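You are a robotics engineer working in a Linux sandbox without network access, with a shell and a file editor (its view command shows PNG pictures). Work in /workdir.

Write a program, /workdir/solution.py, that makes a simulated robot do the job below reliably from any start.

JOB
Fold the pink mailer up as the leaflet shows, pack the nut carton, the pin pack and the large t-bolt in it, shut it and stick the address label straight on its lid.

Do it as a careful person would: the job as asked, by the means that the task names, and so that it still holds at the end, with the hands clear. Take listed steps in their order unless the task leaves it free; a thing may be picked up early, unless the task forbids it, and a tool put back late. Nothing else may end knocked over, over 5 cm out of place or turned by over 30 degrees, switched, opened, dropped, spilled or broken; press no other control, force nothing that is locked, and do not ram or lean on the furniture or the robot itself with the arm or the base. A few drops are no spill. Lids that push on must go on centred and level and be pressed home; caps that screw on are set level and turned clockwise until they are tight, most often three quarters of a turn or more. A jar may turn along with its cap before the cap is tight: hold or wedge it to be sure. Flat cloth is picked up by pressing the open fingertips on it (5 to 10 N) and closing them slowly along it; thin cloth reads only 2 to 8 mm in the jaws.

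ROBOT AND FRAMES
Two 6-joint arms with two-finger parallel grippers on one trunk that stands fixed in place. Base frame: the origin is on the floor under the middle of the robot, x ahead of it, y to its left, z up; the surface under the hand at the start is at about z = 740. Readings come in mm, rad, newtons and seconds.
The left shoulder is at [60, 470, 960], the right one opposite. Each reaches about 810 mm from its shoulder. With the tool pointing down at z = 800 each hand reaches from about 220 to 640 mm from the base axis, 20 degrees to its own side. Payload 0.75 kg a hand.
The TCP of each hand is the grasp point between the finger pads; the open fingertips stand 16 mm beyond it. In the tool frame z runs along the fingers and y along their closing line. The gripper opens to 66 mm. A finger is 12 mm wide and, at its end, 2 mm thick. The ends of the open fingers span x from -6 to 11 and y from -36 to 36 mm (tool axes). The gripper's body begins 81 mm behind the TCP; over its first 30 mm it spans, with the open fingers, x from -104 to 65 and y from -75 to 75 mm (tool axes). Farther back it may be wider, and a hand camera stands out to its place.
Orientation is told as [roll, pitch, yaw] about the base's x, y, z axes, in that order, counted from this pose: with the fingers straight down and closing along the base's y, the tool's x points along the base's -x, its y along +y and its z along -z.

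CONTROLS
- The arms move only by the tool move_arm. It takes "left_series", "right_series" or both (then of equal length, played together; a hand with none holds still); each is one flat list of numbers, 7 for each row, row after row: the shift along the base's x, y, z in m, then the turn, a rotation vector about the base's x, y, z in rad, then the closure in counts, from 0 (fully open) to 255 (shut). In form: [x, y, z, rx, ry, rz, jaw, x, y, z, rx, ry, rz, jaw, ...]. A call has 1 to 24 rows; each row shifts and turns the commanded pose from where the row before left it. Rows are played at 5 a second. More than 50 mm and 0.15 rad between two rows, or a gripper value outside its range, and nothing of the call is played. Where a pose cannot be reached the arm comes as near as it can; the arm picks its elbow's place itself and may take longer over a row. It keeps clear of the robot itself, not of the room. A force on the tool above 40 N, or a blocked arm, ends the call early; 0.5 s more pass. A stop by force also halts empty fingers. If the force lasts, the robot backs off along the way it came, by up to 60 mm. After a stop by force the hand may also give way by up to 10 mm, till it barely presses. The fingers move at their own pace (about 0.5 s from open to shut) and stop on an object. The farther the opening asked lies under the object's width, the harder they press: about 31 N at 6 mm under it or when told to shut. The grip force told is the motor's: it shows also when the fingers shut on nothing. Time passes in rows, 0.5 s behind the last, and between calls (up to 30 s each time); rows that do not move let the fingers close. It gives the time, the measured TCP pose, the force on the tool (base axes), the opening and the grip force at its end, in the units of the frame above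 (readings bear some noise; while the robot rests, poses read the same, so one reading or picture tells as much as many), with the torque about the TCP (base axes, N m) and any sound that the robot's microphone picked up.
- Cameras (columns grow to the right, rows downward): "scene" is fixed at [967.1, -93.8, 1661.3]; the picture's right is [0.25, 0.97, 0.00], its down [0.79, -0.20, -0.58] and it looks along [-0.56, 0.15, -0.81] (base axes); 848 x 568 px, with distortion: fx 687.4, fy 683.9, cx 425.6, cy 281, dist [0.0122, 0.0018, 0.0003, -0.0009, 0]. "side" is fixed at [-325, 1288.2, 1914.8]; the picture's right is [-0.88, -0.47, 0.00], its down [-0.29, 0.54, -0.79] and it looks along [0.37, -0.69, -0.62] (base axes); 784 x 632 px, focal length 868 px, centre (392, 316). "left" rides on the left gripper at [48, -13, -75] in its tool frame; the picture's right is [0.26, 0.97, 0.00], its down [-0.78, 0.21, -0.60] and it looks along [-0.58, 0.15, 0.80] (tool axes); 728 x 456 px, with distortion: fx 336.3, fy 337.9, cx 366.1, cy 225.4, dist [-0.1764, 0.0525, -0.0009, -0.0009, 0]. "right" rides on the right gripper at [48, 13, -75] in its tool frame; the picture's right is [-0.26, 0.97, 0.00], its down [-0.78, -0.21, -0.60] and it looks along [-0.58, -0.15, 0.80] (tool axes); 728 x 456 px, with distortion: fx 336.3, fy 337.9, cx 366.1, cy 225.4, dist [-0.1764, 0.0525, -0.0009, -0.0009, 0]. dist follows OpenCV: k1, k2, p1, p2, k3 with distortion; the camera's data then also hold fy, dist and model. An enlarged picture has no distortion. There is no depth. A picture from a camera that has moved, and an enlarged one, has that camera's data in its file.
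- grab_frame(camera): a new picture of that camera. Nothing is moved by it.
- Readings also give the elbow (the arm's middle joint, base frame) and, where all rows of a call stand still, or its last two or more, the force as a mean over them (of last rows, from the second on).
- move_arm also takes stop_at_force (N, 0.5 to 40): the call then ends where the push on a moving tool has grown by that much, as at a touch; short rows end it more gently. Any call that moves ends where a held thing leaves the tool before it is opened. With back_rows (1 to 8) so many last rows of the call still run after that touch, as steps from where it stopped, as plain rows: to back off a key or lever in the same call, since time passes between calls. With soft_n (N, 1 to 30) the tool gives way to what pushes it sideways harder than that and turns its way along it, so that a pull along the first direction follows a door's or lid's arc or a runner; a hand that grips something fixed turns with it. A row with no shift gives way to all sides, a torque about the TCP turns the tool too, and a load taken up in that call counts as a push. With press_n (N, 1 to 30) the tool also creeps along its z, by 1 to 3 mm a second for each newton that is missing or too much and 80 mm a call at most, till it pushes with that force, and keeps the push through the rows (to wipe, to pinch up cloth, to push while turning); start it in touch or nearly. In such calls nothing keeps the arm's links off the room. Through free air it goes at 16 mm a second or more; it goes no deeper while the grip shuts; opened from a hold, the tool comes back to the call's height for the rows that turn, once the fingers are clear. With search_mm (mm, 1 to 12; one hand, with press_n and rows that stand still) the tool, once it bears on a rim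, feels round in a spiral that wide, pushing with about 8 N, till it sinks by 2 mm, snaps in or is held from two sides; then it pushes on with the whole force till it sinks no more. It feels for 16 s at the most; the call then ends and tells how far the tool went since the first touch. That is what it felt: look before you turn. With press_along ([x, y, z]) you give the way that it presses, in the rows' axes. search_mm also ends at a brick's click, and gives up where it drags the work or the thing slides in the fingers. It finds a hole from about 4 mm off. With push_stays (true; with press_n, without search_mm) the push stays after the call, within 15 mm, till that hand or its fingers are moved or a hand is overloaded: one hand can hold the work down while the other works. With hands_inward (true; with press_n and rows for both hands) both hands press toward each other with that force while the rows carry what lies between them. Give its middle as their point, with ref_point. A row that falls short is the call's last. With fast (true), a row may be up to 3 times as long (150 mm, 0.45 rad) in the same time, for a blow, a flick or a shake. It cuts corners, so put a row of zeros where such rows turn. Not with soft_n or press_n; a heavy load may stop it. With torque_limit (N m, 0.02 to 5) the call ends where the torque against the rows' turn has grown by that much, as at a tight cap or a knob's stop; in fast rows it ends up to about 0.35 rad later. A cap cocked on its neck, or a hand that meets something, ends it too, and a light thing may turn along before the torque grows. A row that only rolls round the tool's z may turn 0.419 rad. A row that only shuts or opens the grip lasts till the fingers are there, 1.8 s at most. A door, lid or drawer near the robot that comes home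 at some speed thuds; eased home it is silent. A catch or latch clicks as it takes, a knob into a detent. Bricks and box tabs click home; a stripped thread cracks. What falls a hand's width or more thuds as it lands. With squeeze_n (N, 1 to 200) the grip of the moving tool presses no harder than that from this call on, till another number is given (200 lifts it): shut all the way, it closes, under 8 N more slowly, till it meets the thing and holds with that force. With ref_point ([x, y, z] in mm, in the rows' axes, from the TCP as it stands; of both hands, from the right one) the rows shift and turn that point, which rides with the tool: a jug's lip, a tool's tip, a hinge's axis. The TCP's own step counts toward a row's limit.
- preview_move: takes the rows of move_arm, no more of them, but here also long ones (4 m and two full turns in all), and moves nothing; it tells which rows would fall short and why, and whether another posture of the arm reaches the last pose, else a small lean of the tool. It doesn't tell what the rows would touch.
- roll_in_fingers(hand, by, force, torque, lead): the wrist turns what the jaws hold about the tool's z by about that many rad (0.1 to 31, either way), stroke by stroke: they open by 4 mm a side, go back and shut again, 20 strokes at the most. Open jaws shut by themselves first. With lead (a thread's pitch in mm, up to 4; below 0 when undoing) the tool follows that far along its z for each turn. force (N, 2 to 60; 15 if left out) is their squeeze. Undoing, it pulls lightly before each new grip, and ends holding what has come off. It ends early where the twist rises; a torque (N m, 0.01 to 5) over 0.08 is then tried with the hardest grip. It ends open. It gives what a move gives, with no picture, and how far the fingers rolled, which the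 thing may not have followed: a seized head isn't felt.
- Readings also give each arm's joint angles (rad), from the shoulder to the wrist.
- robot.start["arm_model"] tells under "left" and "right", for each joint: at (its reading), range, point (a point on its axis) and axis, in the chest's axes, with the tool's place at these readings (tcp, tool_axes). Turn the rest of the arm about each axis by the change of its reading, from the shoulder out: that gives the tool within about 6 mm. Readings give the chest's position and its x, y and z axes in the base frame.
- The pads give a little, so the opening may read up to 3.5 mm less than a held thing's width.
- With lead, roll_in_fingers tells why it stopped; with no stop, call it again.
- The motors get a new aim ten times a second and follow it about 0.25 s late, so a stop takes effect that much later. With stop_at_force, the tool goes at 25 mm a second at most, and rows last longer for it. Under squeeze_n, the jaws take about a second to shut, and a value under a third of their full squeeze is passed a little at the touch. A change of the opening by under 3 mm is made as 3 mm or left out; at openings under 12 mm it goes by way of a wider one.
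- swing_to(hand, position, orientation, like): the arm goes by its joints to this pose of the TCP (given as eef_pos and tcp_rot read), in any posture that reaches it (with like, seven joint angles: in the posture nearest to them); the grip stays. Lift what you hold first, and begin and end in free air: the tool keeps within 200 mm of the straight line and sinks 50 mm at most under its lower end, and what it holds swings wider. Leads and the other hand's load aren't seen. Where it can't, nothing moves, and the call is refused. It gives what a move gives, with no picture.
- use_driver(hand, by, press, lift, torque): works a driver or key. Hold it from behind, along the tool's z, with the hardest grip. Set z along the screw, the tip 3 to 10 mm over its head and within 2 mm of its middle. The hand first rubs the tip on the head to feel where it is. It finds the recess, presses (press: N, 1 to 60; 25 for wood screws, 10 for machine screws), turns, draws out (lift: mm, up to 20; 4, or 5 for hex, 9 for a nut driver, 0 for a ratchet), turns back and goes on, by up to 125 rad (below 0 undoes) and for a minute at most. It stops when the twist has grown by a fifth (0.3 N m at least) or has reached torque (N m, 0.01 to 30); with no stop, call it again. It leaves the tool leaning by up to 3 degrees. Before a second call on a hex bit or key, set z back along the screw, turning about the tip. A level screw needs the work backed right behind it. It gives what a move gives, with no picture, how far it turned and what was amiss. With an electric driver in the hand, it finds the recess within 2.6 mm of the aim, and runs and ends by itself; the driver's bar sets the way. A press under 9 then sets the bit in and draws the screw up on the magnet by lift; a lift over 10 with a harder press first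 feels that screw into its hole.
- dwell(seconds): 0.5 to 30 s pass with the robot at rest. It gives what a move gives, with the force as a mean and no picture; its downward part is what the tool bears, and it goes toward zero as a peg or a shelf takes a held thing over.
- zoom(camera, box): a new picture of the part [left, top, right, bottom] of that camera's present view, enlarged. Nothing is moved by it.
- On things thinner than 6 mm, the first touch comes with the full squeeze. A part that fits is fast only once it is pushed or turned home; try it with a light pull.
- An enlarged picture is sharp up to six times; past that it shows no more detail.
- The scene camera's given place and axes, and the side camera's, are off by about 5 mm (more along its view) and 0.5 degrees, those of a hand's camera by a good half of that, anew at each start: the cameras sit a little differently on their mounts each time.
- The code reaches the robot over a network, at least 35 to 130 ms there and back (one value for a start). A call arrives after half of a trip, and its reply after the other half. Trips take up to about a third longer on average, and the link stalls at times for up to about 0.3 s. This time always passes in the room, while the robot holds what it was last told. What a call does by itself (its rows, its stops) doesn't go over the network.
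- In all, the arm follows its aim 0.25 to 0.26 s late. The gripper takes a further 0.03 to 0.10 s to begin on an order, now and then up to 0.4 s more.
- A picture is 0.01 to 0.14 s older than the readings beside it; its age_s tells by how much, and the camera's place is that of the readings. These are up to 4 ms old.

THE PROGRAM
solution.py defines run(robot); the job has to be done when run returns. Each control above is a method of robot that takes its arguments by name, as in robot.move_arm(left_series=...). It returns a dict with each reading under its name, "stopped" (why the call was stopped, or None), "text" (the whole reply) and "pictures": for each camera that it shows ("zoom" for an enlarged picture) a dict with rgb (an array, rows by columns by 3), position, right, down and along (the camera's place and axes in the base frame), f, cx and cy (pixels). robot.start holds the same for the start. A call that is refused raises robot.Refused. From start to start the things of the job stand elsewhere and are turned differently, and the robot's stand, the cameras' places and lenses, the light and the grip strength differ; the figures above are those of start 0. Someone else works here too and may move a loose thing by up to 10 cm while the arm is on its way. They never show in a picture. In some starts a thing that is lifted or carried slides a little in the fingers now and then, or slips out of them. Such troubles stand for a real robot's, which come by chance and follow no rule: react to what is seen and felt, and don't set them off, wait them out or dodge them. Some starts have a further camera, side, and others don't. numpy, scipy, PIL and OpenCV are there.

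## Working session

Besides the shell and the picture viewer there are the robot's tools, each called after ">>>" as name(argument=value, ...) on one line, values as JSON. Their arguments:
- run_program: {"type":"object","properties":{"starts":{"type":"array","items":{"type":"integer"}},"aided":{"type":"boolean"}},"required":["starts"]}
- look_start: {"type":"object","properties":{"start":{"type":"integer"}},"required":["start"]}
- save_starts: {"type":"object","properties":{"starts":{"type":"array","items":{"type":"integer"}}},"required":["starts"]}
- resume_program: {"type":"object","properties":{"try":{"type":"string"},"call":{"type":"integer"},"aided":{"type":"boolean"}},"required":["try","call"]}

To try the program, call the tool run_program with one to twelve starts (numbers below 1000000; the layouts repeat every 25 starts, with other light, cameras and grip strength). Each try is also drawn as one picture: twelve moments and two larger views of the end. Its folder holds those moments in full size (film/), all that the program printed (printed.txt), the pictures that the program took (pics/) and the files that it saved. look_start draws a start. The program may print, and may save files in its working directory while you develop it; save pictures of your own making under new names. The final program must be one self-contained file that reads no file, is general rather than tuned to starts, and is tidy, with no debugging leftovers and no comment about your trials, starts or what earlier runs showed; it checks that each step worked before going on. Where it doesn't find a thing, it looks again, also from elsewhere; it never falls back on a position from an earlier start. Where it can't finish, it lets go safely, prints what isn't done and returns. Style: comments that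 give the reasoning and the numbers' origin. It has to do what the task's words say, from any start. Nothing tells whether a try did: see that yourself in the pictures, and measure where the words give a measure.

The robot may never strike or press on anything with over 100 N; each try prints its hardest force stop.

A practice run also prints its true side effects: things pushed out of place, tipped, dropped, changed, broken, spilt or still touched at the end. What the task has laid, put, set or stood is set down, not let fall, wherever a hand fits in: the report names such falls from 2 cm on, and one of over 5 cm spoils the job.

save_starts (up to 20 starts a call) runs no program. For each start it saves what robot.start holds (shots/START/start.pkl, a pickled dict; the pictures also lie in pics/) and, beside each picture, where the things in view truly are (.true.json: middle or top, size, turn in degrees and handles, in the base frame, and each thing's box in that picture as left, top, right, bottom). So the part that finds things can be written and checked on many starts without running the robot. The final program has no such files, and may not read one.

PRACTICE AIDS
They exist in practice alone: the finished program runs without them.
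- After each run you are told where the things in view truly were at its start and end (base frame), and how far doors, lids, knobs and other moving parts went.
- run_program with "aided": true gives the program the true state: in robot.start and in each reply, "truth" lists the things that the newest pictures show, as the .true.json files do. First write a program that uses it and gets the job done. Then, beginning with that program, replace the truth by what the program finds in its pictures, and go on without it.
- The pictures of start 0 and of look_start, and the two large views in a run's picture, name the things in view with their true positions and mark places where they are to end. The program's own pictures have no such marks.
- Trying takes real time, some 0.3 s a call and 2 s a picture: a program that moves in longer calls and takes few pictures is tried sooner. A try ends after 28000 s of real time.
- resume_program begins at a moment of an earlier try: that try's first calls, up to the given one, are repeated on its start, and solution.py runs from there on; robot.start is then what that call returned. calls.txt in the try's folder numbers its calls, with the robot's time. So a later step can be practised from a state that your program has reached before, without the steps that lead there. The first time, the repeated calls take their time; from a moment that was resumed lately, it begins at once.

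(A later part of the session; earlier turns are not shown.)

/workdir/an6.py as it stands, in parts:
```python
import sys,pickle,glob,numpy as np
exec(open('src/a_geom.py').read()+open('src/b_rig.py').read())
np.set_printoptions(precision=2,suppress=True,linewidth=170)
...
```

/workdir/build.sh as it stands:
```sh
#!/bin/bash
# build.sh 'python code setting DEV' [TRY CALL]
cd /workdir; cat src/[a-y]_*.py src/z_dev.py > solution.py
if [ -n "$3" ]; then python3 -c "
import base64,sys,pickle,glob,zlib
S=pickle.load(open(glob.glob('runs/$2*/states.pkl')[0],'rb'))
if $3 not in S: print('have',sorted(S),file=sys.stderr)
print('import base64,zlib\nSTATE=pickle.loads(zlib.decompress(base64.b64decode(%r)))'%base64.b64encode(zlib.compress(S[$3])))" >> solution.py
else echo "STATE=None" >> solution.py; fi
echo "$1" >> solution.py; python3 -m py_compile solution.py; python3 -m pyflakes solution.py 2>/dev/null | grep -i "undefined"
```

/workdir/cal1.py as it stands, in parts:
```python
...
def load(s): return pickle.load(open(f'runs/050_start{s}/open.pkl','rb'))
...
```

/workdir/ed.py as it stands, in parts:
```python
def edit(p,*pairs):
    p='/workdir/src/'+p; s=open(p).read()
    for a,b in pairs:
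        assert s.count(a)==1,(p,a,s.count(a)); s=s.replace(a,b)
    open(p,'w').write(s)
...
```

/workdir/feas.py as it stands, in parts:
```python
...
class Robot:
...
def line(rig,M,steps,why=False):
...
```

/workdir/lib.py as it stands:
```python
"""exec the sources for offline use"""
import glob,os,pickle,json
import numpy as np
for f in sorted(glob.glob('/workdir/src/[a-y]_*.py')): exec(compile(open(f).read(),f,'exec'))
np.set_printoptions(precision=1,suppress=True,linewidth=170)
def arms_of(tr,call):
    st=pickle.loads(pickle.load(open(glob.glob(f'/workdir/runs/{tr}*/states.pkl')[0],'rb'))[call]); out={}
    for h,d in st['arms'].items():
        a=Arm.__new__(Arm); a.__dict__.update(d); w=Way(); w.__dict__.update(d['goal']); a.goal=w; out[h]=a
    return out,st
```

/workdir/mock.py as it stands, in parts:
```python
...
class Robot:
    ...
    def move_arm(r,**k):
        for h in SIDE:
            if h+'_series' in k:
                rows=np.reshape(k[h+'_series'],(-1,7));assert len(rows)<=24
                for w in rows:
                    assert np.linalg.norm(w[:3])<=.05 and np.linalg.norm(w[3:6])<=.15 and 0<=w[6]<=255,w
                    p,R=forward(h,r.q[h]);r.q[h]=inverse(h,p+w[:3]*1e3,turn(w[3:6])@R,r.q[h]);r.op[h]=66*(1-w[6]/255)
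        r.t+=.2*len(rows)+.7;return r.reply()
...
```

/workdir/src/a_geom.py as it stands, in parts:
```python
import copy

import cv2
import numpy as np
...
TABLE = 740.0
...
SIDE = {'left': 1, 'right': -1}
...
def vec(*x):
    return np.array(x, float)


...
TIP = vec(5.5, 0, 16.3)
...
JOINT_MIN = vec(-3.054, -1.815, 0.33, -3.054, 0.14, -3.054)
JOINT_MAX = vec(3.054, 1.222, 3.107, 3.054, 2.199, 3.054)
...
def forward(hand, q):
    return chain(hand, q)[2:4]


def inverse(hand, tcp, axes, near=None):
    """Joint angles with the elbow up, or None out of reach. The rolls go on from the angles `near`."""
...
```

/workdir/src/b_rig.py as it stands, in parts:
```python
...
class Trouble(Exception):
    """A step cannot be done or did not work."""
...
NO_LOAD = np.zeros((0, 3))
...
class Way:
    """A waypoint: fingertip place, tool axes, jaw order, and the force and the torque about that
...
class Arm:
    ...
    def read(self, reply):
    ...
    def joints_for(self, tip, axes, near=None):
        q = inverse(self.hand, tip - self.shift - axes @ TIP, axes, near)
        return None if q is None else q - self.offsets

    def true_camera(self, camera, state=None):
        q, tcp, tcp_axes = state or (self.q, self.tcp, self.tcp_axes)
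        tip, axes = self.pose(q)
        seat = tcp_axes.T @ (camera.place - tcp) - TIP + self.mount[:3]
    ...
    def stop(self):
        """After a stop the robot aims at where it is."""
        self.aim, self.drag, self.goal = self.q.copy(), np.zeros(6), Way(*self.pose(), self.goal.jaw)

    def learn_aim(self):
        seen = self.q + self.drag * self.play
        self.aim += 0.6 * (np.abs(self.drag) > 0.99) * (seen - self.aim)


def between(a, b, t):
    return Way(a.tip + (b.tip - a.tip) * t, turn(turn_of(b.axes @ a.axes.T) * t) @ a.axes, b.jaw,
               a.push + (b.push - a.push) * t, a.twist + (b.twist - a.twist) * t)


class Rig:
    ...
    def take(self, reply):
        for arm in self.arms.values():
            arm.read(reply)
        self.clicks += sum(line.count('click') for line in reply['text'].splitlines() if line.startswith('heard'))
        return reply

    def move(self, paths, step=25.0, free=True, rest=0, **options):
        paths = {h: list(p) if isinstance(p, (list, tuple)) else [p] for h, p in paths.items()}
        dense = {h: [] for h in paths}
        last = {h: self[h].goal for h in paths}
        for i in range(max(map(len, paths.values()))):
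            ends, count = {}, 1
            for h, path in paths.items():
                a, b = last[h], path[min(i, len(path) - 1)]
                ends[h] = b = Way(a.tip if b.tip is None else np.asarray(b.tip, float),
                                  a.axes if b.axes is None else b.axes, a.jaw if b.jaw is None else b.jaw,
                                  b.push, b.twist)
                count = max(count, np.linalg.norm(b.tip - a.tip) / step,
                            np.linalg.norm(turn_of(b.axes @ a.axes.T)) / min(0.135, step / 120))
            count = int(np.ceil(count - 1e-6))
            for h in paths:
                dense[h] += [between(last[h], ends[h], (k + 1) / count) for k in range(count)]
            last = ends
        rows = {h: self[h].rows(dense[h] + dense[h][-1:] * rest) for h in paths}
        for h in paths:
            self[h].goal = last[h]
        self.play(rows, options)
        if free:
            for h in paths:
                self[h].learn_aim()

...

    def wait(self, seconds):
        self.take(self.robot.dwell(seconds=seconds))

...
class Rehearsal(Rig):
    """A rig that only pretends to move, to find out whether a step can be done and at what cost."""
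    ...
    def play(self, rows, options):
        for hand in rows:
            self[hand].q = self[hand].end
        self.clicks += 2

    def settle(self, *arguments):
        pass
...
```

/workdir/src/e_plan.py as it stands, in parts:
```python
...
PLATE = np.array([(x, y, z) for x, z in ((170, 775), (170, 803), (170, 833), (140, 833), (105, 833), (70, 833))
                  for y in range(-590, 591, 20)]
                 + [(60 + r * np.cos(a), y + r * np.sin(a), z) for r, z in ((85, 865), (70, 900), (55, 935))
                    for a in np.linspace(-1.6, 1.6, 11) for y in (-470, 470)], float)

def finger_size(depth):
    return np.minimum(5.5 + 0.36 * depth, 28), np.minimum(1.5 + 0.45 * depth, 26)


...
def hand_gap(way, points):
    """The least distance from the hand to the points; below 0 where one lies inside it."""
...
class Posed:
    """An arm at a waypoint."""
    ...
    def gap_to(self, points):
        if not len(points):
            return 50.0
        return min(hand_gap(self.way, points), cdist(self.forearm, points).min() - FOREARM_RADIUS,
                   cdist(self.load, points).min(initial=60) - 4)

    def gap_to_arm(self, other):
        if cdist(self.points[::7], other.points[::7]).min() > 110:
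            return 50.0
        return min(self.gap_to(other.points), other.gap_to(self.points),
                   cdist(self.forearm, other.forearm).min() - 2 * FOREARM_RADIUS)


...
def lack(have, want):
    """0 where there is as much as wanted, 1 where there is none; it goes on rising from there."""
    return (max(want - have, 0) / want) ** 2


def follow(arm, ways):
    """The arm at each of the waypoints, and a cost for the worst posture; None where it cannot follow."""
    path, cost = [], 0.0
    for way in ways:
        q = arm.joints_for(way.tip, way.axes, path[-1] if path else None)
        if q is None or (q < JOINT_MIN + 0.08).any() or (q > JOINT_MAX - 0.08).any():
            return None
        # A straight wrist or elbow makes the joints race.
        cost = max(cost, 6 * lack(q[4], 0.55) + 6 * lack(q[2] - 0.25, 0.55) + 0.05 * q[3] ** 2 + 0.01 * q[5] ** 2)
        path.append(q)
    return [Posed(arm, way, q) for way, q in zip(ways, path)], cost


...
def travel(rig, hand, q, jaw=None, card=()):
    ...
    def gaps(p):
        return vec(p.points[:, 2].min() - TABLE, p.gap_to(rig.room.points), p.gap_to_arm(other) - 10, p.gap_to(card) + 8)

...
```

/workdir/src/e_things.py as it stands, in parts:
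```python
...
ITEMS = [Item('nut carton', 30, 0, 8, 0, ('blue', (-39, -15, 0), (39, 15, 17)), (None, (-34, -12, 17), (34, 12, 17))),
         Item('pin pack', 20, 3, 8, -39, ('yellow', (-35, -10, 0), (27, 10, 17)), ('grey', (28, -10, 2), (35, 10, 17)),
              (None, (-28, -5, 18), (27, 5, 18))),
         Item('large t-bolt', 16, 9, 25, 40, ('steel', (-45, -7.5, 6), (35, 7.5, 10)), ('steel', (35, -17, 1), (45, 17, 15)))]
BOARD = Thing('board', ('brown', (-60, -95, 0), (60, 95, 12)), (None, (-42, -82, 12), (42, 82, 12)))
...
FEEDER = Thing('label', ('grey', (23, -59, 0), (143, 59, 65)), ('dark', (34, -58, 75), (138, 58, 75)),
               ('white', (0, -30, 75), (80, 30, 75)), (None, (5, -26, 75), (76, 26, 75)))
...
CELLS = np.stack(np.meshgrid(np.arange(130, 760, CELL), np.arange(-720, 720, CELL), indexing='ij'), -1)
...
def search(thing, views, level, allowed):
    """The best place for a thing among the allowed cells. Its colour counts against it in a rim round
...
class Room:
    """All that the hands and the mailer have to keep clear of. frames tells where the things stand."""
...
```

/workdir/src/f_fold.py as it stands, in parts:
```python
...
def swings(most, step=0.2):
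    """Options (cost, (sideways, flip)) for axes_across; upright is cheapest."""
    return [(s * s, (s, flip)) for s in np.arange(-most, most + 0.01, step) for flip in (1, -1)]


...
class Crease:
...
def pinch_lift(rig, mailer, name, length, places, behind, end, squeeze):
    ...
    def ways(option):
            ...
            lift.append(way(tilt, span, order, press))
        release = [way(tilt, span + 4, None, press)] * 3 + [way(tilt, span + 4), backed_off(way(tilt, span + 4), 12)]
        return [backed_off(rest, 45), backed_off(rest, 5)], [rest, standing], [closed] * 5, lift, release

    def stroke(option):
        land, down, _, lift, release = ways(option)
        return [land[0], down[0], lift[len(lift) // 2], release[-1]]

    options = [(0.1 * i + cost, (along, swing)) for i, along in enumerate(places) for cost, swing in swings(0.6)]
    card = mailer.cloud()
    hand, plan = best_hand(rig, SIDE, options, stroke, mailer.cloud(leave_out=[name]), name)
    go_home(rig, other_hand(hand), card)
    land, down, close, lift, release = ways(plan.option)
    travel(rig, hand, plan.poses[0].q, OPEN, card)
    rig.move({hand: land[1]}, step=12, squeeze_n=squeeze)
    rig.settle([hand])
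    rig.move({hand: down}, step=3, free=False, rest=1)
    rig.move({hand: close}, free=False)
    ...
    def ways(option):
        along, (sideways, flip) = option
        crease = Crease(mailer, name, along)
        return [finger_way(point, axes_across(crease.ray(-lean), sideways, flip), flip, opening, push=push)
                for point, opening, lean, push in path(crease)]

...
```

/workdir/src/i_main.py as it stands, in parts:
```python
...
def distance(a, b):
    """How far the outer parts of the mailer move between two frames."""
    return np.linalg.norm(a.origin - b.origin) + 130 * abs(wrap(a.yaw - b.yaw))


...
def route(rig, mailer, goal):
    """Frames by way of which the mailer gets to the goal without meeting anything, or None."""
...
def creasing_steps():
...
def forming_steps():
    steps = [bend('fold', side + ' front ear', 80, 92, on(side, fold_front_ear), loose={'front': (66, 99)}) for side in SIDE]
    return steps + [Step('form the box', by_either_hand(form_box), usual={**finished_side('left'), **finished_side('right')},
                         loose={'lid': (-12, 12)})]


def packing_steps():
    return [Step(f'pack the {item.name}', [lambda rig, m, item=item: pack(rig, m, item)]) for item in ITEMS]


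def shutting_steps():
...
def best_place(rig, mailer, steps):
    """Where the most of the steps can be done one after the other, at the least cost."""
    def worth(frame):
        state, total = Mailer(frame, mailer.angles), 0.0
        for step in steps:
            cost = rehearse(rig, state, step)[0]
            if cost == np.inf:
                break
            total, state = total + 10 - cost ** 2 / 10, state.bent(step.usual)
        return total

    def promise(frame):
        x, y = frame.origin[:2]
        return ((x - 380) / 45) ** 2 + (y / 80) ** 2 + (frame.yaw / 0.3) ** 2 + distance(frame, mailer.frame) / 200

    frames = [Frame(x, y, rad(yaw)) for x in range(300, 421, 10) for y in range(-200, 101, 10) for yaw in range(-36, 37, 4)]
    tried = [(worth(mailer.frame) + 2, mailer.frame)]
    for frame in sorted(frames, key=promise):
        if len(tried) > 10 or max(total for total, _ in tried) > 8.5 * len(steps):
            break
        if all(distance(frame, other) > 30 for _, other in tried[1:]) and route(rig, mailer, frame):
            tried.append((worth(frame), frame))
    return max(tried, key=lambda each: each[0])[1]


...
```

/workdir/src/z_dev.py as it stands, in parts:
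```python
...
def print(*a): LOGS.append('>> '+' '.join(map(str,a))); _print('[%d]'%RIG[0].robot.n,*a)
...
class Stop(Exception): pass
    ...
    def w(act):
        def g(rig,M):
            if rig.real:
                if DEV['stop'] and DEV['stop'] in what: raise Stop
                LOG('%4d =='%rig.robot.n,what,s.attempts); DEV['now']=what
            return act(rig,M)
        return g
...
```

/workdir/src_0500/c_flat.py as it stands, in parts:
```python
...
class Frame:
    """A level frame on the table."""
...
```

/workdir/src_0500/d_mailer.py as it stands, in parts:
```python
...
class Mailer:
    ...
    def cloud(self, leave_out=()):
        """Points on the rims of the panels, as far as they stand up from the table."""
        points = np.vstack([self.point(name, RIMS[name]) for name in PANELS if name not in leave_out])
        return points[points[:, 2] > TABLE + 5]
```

>>> run_program(starts=[0], aided=true)

```text
start 0: the program ran to its end; ended at 31 s after 352 calls; force stops 0; side effects: none; picture: runs/054_start0/film.png
truly, at the start (base frame, mm): pink mailer middle [361.0, 2.0, 741.0], turned -93.0 degrees; nut carton middle [427.0, 401.0, 760.0], turned 60.0 degrees; pink mailer inside top [365.0, 2.0, 742.0], turned -93.0 degrees; pin pack middle [395.0, 338.0, 761.0], turned 60.0 degrees; large t-bolt middle [462.0, 461.0, 760.0], turned 60.0 degrees; address label middle [299.0, -318.0, 815.0], turned -76.0 degrees; pink mailer front wall middle [279.0, 7.0, 741.0], turned to 0.0 degrees (shut 90.0, open 0.0); pink mailer right outer wall middle [355.0, -112.0, 741.0], turned to -0.0 degrees (shut 90.0, open 0.0); pink mailer back wall middle [444.0, -2.0, 741.0], turned to -0.0 degrees (shut 90.0, open 0.0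); pink mailer right front ear middle [275.0, -100.0, 741.0], turned to -0.0 degrees (shut 90.0, open 0.0); pink mailer right wall top middle [353.0, -144.0, 741.0], turned to 0.0 degrees (shut 90.0, open 0.0); pink mailer right back ear middle [436.0, -108.0, 741.0], turned to 0.0 degrees (shut 90.0, open 0.0); pink mailer right inner wall middle [352.0, -174.0, 741.0], turned to 0.0 degrees (shut 90.0, open 0.0); pink mailer left outer wall middle [367.0, 117.0, 741.0], turned to -0.0 degrees (shut 90.0, open 0.0); pink mailer left front ear middle [286.0, 113.0, 741.0], turned to -0.0 degrees (shut 90.0, open 0.0); pink mailer left back ear middle [447.0, 105.0, 741.0], turned to 0.0 degrees (shut 90.0, open 0.0)
truly, at the end (base frame, mm): pink mailer middle [361.0, 2.0, 741.0], turned -93.0 degrees; nut carton middle [427.0, 401.0, 760.0], turned 60.0 degrees; pink mailer inside top [365.0, 2.0, 742.0], turned -93.0 degrees; pin pack middle [395.0, 338.0, 761.0], turned 60.0 degrees; large t-bolt middle [462.0, 461.0, 760.0], turned 60.0 degrees; address label middle [299.0, -318.0, 815.0], turned -76.0 degrees; label feeder middle [341.0, -308.0, 777.0], turned -76.0 degrees; pink mailer left inner wall middle [370.0, 179.0, 741.0], turned to 0.0 degrees (shut 90.0, open 0.0); pink mailer right inner wall middle [352.0, -174.0, 741.0], turned to 0.0 degrees (shut 90.0, open 0.0); pink mailer left wall top middle [369.0, 149.0, 741.0], turned to 0.0 degrees (shut 90.0, open 0.0); pink mailer right wall top middle [353.0, -144.0, 741.0], turned to 0.0 degrees (shut 90.0, open 0.0); pink mailer left outer wall middle [367.0, 117.0, 741.0], turned to -0.0 degrees (shut 90.0, open 0.0); pink mailer left front ear middle [286.0, 113.0, 741.0], turned to -0.0 degrees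 (shut 90.0, open 0.0); pink mailer right outer wall middle [355.0, -112.0, 741.0], turned to -0.0 degrees (shut 90.0, open 0.0); pink mailer right front ear middle [275.0, -100.0, 741.0], turned to -0.0 degrees (shut 90.0, open 0.0); pink mailer right back ear middle [436.0, -108.0, 741.0], turned to 0.0 degrees (shut 90.0, open 0.0)
truly, parts that move: pink mailer front wall turns from 90 (shut) to 0 (open) degrees: 0 at the start, 0 to 0 on the way, 0 at the end; pink mailer right outer wall turns from 90 (shut) to 0 (open) degrees: -0 at the start, -0 to -0 on the way, -0 at the end; pink mailer back wall turns from 90 (shut) to 0 (open) degrees: -0 at the start, -0 to -0 on the way, -0 at the end; pink mailer right front ear turns from 90 (shut) to 0 (open) degrees: -0 at the start, -0 to -0 on the way, -0 at the end; pink mailer right wall top turns from 90 (shut) to 0 (open) degrees: 0 at the start, 0 to 0 on the way, 0 at the end; pink mailer right back ear turns from 90 (shut) to 0 (open) degrees: 0 at the start, 0 to 0 on the way, 0 at the end; pink mailer right inner wall turns from 90 (shut) to 0 (open) degrees: 0 at the start, 0 to 0 on the way, 0 at the end; pink mailer left outer wall turns from 90 (shut) to 0 (open) degrees: -0 at the start, -0 to -0 on the way, -0 at the end
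left hand would fall short: row 7 (row 7: the arm would meet the robot's body; short by 42.0 mm and 0.0 rad; no clear posture reaches the last pose from here)
left hand would fall short: row 7 (row 7: the arm would meet the robot's body; short by 67.0 mm and 0.0 rad; no clear posture reaches the last pose from here)
left hand would fall short: row 7 (row 7: the arm would meet the other arm; short by 24.0 mm and 0.0 rad; another posture of the arm reaches the last pose)
left hand would fall short: row 7 (row 7: the arm would meet the other arm; short by 144.0 mm and 0.0 rad; another posture of the arm reaches the last pose)
end: call 2 t 9 cpu 1 retries [] last None
```

```bash
cd /workdir && cat > an30.py <<'E'
from lib import *
import re
D=pickle.load(open('runs/054_start0/prev.pkl','rb'))
class A: 
    def __init__(s,h): s.hand=h; s.offsets=np.zeros(6); s.shift=np.zeros(3); s.load=NO_LOAD
def P(h,p,a,j): return Posed(A(h),Way(p+a@TIP,a,j),inverse(h,p,a))
PL=[];AR=[]
for d in D:
    m=re.search(r"row (\d+): the arm would meet (the robot's body|the other arm); short by ([\d.]+)",d[-1])
    if not m or m[1]!='7': continue
    sh=float(m[3]); dd=d[5]; mv=dd*(1-sh/np.linalg.norm(dd))
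    if d[0]=='plate': PL.append((d[2]+mv,d[3],d[4]))
    elif 'other' in m[2]: AR.append((d[1]+mv,d[2],d[3],d[4]))
if __name__=='__main__':
    print(len(PL),len(AR))
    g=np.array([P('left',*x).gap_to(PLATE) for x in PL]); print(np.sort(g).round())
    g2=np.array([P('left',p,a,0).gap_to_arm(P('right',pr,ar,255)) for p,a,pr,ar in AR]); print(np.sort(g2).round())
    for i in np.argsort(-g)[:14]:
        p,a,j=PL[i]; c=(PLATE-p-a@TIP)@a*(1,1,-1); k=np.argmin([hand_gap(Way(p+a@TIP,a,j),x[None]) for x in PLATE]); print(round(g[i]),p,j,'nearest plate pt in tool',c[k],PLATE[k])
E
python3 an30.py
```

```text
150 143
[-8. -6. -5. -4. -4. -3. -3. -2. -2. -2. -2. -1. -1. -1. -0. -0. -0.  0.  0.  1.  1.  1.  1.  2.  2.  2.  2.  2.  2.  2.  2.  2.  2.  2.  3.  3.  3.  3.  3.  3.  3.  3.
  3.  3.  4.  4.  4.  4.  4.  4.  4.  4.  5.  5.  5.  5.  5.  5.  5.  5.  5.  5.  5.  5.  5.  5.  6.  6.  6.  6.  6.  6.  6.  7.  7.  7.  7.  7.  7.  7.  8.  8.  8.  8.
  8.  8.  9.  9.  9. 10. 10. 10. 10. 10. 11. 11. 11. 11. 11. 12. 12. 12. 12. 12. 12. 13. 13. 13. 13. 14. 14. 14. 14. 14. 15. 15. 15. 15. 16. 16. 16. 17. 17. 19. 19. 20.
 20. 20. 21. 21. 21. 22. 22. 24. 24. 25. 25. 27. 27. 27. 27. 28. 28. 28. 29. 30. 31. 31. 32. 32.]
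[-35. -32. -30. -28. -27. -26. -26. -25. -25. -24. -24. -24. -24. -24. -23. -23. -23. -23. -23. -23. -23. -23. -22. -22. -22. -22. -22. -22. -22. -22. -21. -21. -21.
 -21. -21. -21. -21. -21. -21. -21. -21. -20. -20. -20. -20. -20. -19. -19. -19. -19. -19. -19. -19. -18. -18. -18. -18. -18. -18. -18. -18. -18. -18. -18. -18. -18.
 -18. -17. -17. -17. -17. -17. -17. -17. -17. -16. -16. -16. -16. -16. -16. -16. -16. -15. -15. -15. -15. -15. -15. -15. -14. -14. -14. -14. -14. -14. -14. -14. -14.
 -13. -13. -13. -13. -13. -12. -12. -12. -12. -12. -11. -11. -11. -11. -11. -11. -11. -10. -10. -10. -10.  -9.  -9.  -9.  -8.  -8.  -8.  -7.  -7.  -7.  -7.  -7.  -7.
  -7.  -7.  -6.  -6.  -5.  -5.  -4.  -4.  -3.  -1.  -0.]
32 [218.  139.4 807.9] 255.0 nearest plate pt in tool [-39.9  50.   29.7] [170. 170. 833.]
32 [228.  162.  809.4] 255.0 nearest plate pt in tool [-53.8 -57.7  47.4] [170. 110. 833.]
31 [223.  166.1 790.3] 255.0 nearest plate pt in tool [41.6 54.6 43.4] [170. 130. 833.]
31 [217.   95.5 819.2] 255.0 nearest plate pt in tool [ 43.1 -34.9  14.2] [170. 130. 833.]
30 [235.  166.2 801.9] 255.0 nearest plate pt in tool [ 51.9 -54.9  44.6] [170. 210. 833.]
29 [215.  103.3 796.3] 255.0 nearest plate pt in tool [-40.8  49.3  36.3] [170. 130. 833.]
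28 [223.  116.4 778. ] 255.0 nearest plate pt in tool [37.2 56.9 54.6] [170.  90. 833.]
28 [237.  166.2 800. ] 255.0 nearest plate pt in tool [-36.7 -62.2  61.6] [170. 130. 833.]
28 [222.   29.2 817. ] 255.0 nearest plate pt in tool [32.6 42.7 23.9] [170.  10. 833.]
27 [217.   93.4 825. ] 255.0 nearest plate pt in tool [ 29.2 -36.1   9.7] [170. 110. 833.]
27 [231.  155.1 803.7] 255.0 nearest plate pt in tool [ 35.5 -50.   41.2] [170. 170. 833.]
27 [222.  106.  771.9] 255.0 nearest plate pt in tool [18.1 65.1 59.9] [170.  90. 833.]
27 [226.  128.4 807.6] 255.0 nearest plate pt in tool [-31.9 -49.6  41.3] [170. 130. 833.]
25 [240.  126.5 801.3] 255.0 nearest plate pt in tool [-51.5 -51.   54.6] [170. 110. 833.]
```

```bash
cd /workdir && cat > an31.py <<'E'
from an30 import *
T=np.array([p+a@TIP for p,a,j in PL]); R=np.array([a for p,a,j in PL])
def gap(x):
    S=x.reshape(-1,4); S=np.vstack([S,S*(1,-1,1,1)]); c=T[:,None]+np.einsum('nij,kj->nki',R,S[:,:3]*(1,1,-1))
    d=np.hypot(np.maximum(c[...,0]-170,0),np.maximum(c[...,2]-833,0)); return (d-S[:,3]).min(1)
rng=np.random.default_rng(0)
for K in (2,3,4):
    best=None
    for t in range(60):
        x0=np.column_stack([rng.uniform(-70,30,K),rng.uniform(0,50,K),rng.uniform(20,130,K),rng.uniform(25,60,K)]).ravel()
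        r=least_squares(gap,x0,loss='soft_l1',f_scale=2,max_nfev=60)
        if best is None or r.cost<best.cost: best=r
    print(K,best.x.reshape(-1,4).round().tolist(),np.percentile(best.fun,[0,5,50,95,100]))
E
python3 an31.py
```

```text
2 [[38.0, 585.0, -62.0, -0.0], [-4.0, 32.0, 28.0, 22.0]] [-6.3 -2.5  0.   4.2 26.5]
3 [[-262.0, 271.0, -217.0, 0.0], [15.0, 48.0, 16.0, -0.0], [69.0, 78.0, 26.0, -0.0]] [-0. -0. -0.  0.  0.]
4 [[-36.0, 104.0, 19.0, -0.0], [81.0, 70.0, 18.0, 0.0], [-80.0, -3.0, 143.0, 39.0], [-3.0, 31.0, 9.0, 16.0]] [-1.1 -0.2 -0.   0.   1.8]
```

```bash
cd /workdir && cat > an31.py <<'E'
from an30 import *
T=np.array([p+a@TIP for p,a,j in PL]); R=np.array([a for p,a,j in PL])
def gap(x):
    S=x[1:].reshape(-1,4); S=np.vstack([S,S*(1,-1,1,1)]); c=T[:,None]+np.einsum('nij,kj->nki',R,S[:,:3]*(1,1,-1))
    a,b=c[...,0]-170,c[...,2]-833-x[0]; d=np.hypot(np.maximum(a,0),np.maximum(b,0))+np.minimum(np.maximum(a,b),0); return (d-S[:,3]).min(1)
rng=np.random.default_rng(0)
for K in (2,3,4,5):
    best=None
    for t in range(60):
        x0=np.r_[0,np.column_stack([rng.uniform(-70,30,K),rng.uniform(0,50,K),rng.uniform(10,130,K),rng.uniform(15,40,K)]).ravel()]
        r=least_squares(gap,x0,loss='soft_l1',f_scale=2,max_nfev=60)
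        if best is None or r.cost<best.cost: best=r
    print(K,best.x[0].round(),best.x[1:].reshape(-1,4).round().tolist(),np.percentile(best.fun,[0,5,50,95,100]))
E
python3 an31.py
```

```text
2 -10.0 [[-3.0, 34.0, 32.0, 26.0], [-4.0, 37.0, 73.0, 40.0]] [-7.7 -4.  -0.   8.  72.7]
3 -11.0 [[-4.0, 38.0, 70.0, 39.0], [-3.0, -0.0, 233.0, 160.0], [-3.0, 34.0, 32.0, 26.0]] [-8.7 -4.6  0.   4.5 13.9]
4 -10.0 [[-2.0, -0.0, 239.0, 164.0], [-4.0, 38.0, 41.0, 26.0], [-4.0, 38.0, 71.0, 39.0], [-3.0, 31.0, 11.0, 18.0]] [-9.1 -3.4  0.   2.7  5.2]
5 -9.0 [[-4.0, 38.0, 42.0, 27.0], [-15.0, 48.0, 64.0, 24.0], [14.0, 52.0, 67.0, 19.0], [-3.0, 31.0, 11.0, 18.0], [-4.0, 1.0, 230.0, 155.0]] [-8.7 -2.3 -0.   2.3  4.7]
```

```bash
cd /workdir && cat >> an31.py <<'E'
x0=np.r_[-10,np.array([(-3,31,11,18),(-4,38,41,26),(-4,38,71,39),(0,50,100,30),(-85,0,130,40),(42,0,100,28)]).ravel()]
r=least_squares(lambda x:np.r_[gap(x),.03*(x-x0)],x0,loss='soft_l1',f_scale=2)
print(r.x[0].round(),r.x[1:].reshape(-1,4).round().tolist(),np.percentile(gap(r.x),[0,5,50,95,100]))
E
sed -i 's/for K in (2,3,4,5)/for K in ()/' an31.py; python3 an31.py; python3 - <<'E'
import sys; sys.argv=['x']
exec(open('/workdir/an30.py').read().split("if __name__")[0])
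st=pickle.loads(pickle.load(open('runs/052_start2/states.pkl','rb'))[101])
for h in SIDE: print(h,np.degrees(st['arms'][h]['offsets']),st['arms'][h]['shift'])
E
```

```text
-10.0 [[-3.0, 31.0, 11.0, 18.0], [-4.0, 38.0, 41.0, 26.0], [-4.0, 38.0, 70.0, 39.0], [-4.0, 54.0, 99.0, 31.0], [-75.0, 0.0, 141.0, 51.0], [38.0, 11.0, 105.0, 29.0]] [-7.1 -3.   0.   2.5  4.3]
left [-2.3 -0.3  0.2  7.3  1.6 -1.3] [2.3 1.8 1.4]
right [ 0.1 -0.1  0.4 -0.6  0.5 -0.7] [-1.3 -0.4  0.8]
```

```bash
cd /workdir && python3 - <<'E'
from ed import *
edit('e_plan.py',
("""def finger_size(depth):""","""# The robot refuses poses that it believes to touch the plate. Its belief, as preview_move tells it, is
# met within 4 mm by these balls (x, y, z from the fingertips, radius) on the hand as the motors read it.
HAND_BALLS = np.array([(x, s * y, -depth, r) for s in (-1, 1) for x, y, depth, r in (
    (-3, 31, 11, 18), (-4, 38, 41, 26), (-4, 38, 70, 39), (-4, 54, 99, 31), (-75, 0, 141, 51), (38, 11, 105, 29))], float)


def believed_gap(hand, q):
    tcp, axes = forward(hand, q)
    balls = tcp + (HAND_BALLS[:, :3] + TIP) @ axes.T
    return (np.hypot((balls[:, 0] - 170).clip(0), (balls[:, 2] - 823).clip(0)) - HAND_BALLS[:, 3]).min()


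def finger_size(depth):"""),
("""            return None
        # A straight wrist or elbow makes the joints race.
        cost = max(cost, 6 * lack(q[4], 0.55) + 6 * lack(q[2] - 0.25, 0.55) + 0.05 * q[3] ** 2 + 0.01 * q[5] ** 2)
""","""            return None
        # A straight wrist or elbow makes the joints race.
        cost = max(cost, 6 * lack(q[4], 0.55) + 6 * lack(q[2] - 0.25, 0.55) + 0.05 * q[3] ** 2 + 0.01 * q[5] ** 2
                   + 9 * lack(believed_gap(arm.hand, q) - 5, 15))
"""),
("""        return vec(p.points[:, 2].min() - TABLE, p.gap_to(rig.room.points), p.gap_to_arm(other) - 10, p.gap_to(card) + 8)""",
"""        return vec(p.points[:, 2].min() - TABLE, p.gap_to(rig.room.points), p.gap_to_arm(other) - 10, p.gap_to(card) + 8,
                   believed_gap(hand, p.q))"""))
between('b_rig.py',"        rows = {h: self[h].rows(dense[h] + dense[h][-1:] * rest) for h in paths}","    def wait(self",
'''        dense = {h: ways + ways[-1:] * rest for h, ways in dense.items()}
        while dense:
            done = self.play({h: self[h].rows(ways) for h, ways in dense.items()}, options)
            dense = {h: ways[done:] for h, ways in dense.items() if ways[done:]}
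        for h in paths:
            self[h].goal = last[h]
            if free:
                self[h].learn_aim()

    def play(self, rows, options):
        """Plays the rows and tells how many of them are done."""
        # A row may hold 50 mm and 0.15 rad; the allowance for friction can push one over that.
        parts = np.ceil(np.max([np.maximum(np.linalg.norm(r[:, :3], axis=1) / 0.049, np.linalg.norm(r[:, 3:6], axis=1) / 0.149)
                                for r in rows.values()], 0)).clip(1).astype(int)
        for r in rows.values():
            r[:, :6] /= parts[:, None]
        rows, count = {h: r.repeat(parts, 0) for h, r in rows.items()}, parts.sum()
        for i in range(0, count, 24):
            series = {h + '_series': np.concatenate(r[i:i + 24]).tolist() for h, r in rows.items()}
            reply = self.take(self.robot.move_arm(**series, **options))
            failure = reply['stopped'] or ('out of reach' in reply['text'] and 'a row fell short')
            if failure:
                for h in rows:
                    self[h].stop()
                # The robot takes card that gives way between the fingers for a thing that is lost.
                lost = re.search(r'row (\\d+).*held thing left', failure)
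                if lost and not any(len(self[h].load) for h in rows):
                    return np.searchsorted(parts.cumsum(), i + int(lost[1]) - 1, 'right')
                raise Trouble(f'a move was stopped: {failure}')
        return len(parts)

''')
edit('b_rig.py',("""        self.clicks += 2
""","""        self.clicks += 2
        return len(rows[hand])
"""))
edit('a_geom.py',("import copy\n","import copy\nimport re\n"))
E
cat > st.py <<'E'
"""load a saved state offline: rig,M=load('052_start1',164)"""
from feas import *
def load(tr,call):
    st=pickle.loads(pickle.load(open(glob.glob(f'/workdir/runs/{tr}*/states.pkl')[0],'rb'))[call]); rig=Rig(Robot())
    for h,d in st['arms'].items():
        for k,v in d.items():
            if k=='goal': w=Way(); w.__dict__.update(v); v=w
            setattr(rig[h],k,v)
    T={t.name:t for t in(BOARD,FEEDER,*ITEMS)}
    rig.room=Room({T[n]:Frame(*f) for n,f in st['frames'].items()},np.unpackbits(st['clutter']).reshape(CELLS.shape[:2]))
    return rig,Mailer(Frame(*st['M'][0]),st['M'][1])
ALL=lambda:creasing_steps()+forming_steps()+packing_steps()+shutting_steps()
def why(rig,M,what,act=0,n=6):
    _c=lib.choices; N=[0]
    def ch(rig,hand,options,stroke,card=(),others=(),count=1,limit=6.):
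        r=_c(rig,hand,options,stroke,card,others,count,limit)
        if N[0]<n:
            N[0]+=1; b=_c(rig,hand,options,stroke,card,others,2,60)
            if not b: print(hand,'no reach',len(options))
            for c in b:
                P=c.poses; I=lambda x:np.array(x).astype(int)
                print(hand,'pair' if others else 'solo',np.round(np.hstack(c.option),2).tolist(),'%.1f'%c.cost,'q4 %.2f q2 %.2f q3 %.1f'%(min(p.q[4] for p in P),min(p.q[2] for p in P),max(abs(p.q[3]) for p in P)),'tab',int(min(p.points[36:,2].min() for p in P)-TABLE),'room',I([p.gap_to(rig.room.points) for p in P]).min(),'card',I([p.gap_to(card) for p in P]).min(),'arm',I([min([p.gap_to_arm(x) for x in others] or [50]) for p in P]).min(),'bel',int(min(believed_gap(hand,p.q) for p in P)))
        return r
    lib.choices=ch; r=Rehearsal(rig,M.frame)
    try: [s for s in ALL() if s.what==what][0].acts[act](r,M); print('cost',r.cost)
    except Trouble as e:
        import traceback; print(e,[f.name+':%d'%f.lineno for f in traceback.extract_tb(e.__traceback__)][1:])
    lib.choices=_c
E
python3 - <<'E'
from st import *
rig,M=load('052_start1',164)
why(rig,M,'lift the left back ear'); why(rig,Mailer(Frame(380,-50,0),M.angles),'lift the left back ear')
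print(line(rig,Mailer(Frame(380,-50,0),M.angles),ALL()[4:12]))
print(line(rig,Mailer(Frame(370,-40,0),M.angles),ALL()[4:12]))
print(line(rig,Mailer(Frame(360,-30,0),M.angles),ALL()[4:12]))
E
```

```text
left solo [0.0, 0.6, -1.0] 21.0 q4 0.69 q2 0.82 q3 0.8 tab 23 room 50 card -17 arm 50 bel 109
right no reach 14
the hands cannot get at the left back ear ['<lambda>:114', 'pinch_lift:169', 'best_hand:162']
left solo [0.0, 0.6, 1.0] 0.4 q4 0.72 q2 0.78 q3 0.8 tab 38 room 50 card 18 arm 50 bel 175
left solo [0.0, 0.6, -1.0] 20.9 q4 0.71 q2 0.85 q3 0.8 tab 23 room 50 card -17 arm 50 bel 103
right no reach 14
cost 0.4183436464209915
llbe 0.4 | flbe 2.5 | lrbe 0.0 | frbe 0.8 | rb 5.1/1.3 | flfe 2.9 | frfe 3.3 | fb 1.3/1.4
llbe 0.4 | flbe 1.8 | lrbe 0.0 | frbe 0.9 | rb 2.7/1.3 | flfe 3.2 | frfe 3.5 | fb 2.1/1.5
llbe 0.2 | flbe 1.6 | lrbe 0.1 | frbe 0.9 | rb 2.5/1.3 | flfe 3.5 | frfe 3.6 | fb 0.8/0.8
```

```bash
cd /workdir && python3 - <<'E'
from ed import *
edit('e_plan.py',
("""                   + 9 * lack(believed_gap(arm.hand, q) - 5, 15))
""","""                   + 9 * lack(believed_gap(arm.hand, q) - 5, 15) + 5 * lack(spare[[0, 1, 3, 5]].min(), 0.3))
"""),
("""        if q is None or (q < JOINT_MIN + 0.08).any() or (q > JOINT_MAX - 0.08).any():
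            return None
""","""        if q is None or (spare := np.minimum(q - JOINT_MIN, JOINT_MAX - q) - 0.08).min() < 0:
            return None
"""))
edit('i_main.py',("if all(distance(frame, other) > 30 for _, other in tried[1:]) and route(rig, mailer, frame):",
"if all(distance(frame, other) > 25 for _, other in tried) and route(rig, mailer, frame):"))
edit('f_fold.py',("for i, along in enumerate(places) for cost, swing in swings(0.6)]\n    card = mailer.cloud()","for i, along in enumerate(places) for cost, swing in swings(0.8)]\n    card = mailer.cloud()"))
E
./build.sh "DEV.update(snap=('snap_tabs',),cams=('scene','side','left','right'),mm=90)"
```

```text
(no output)
```

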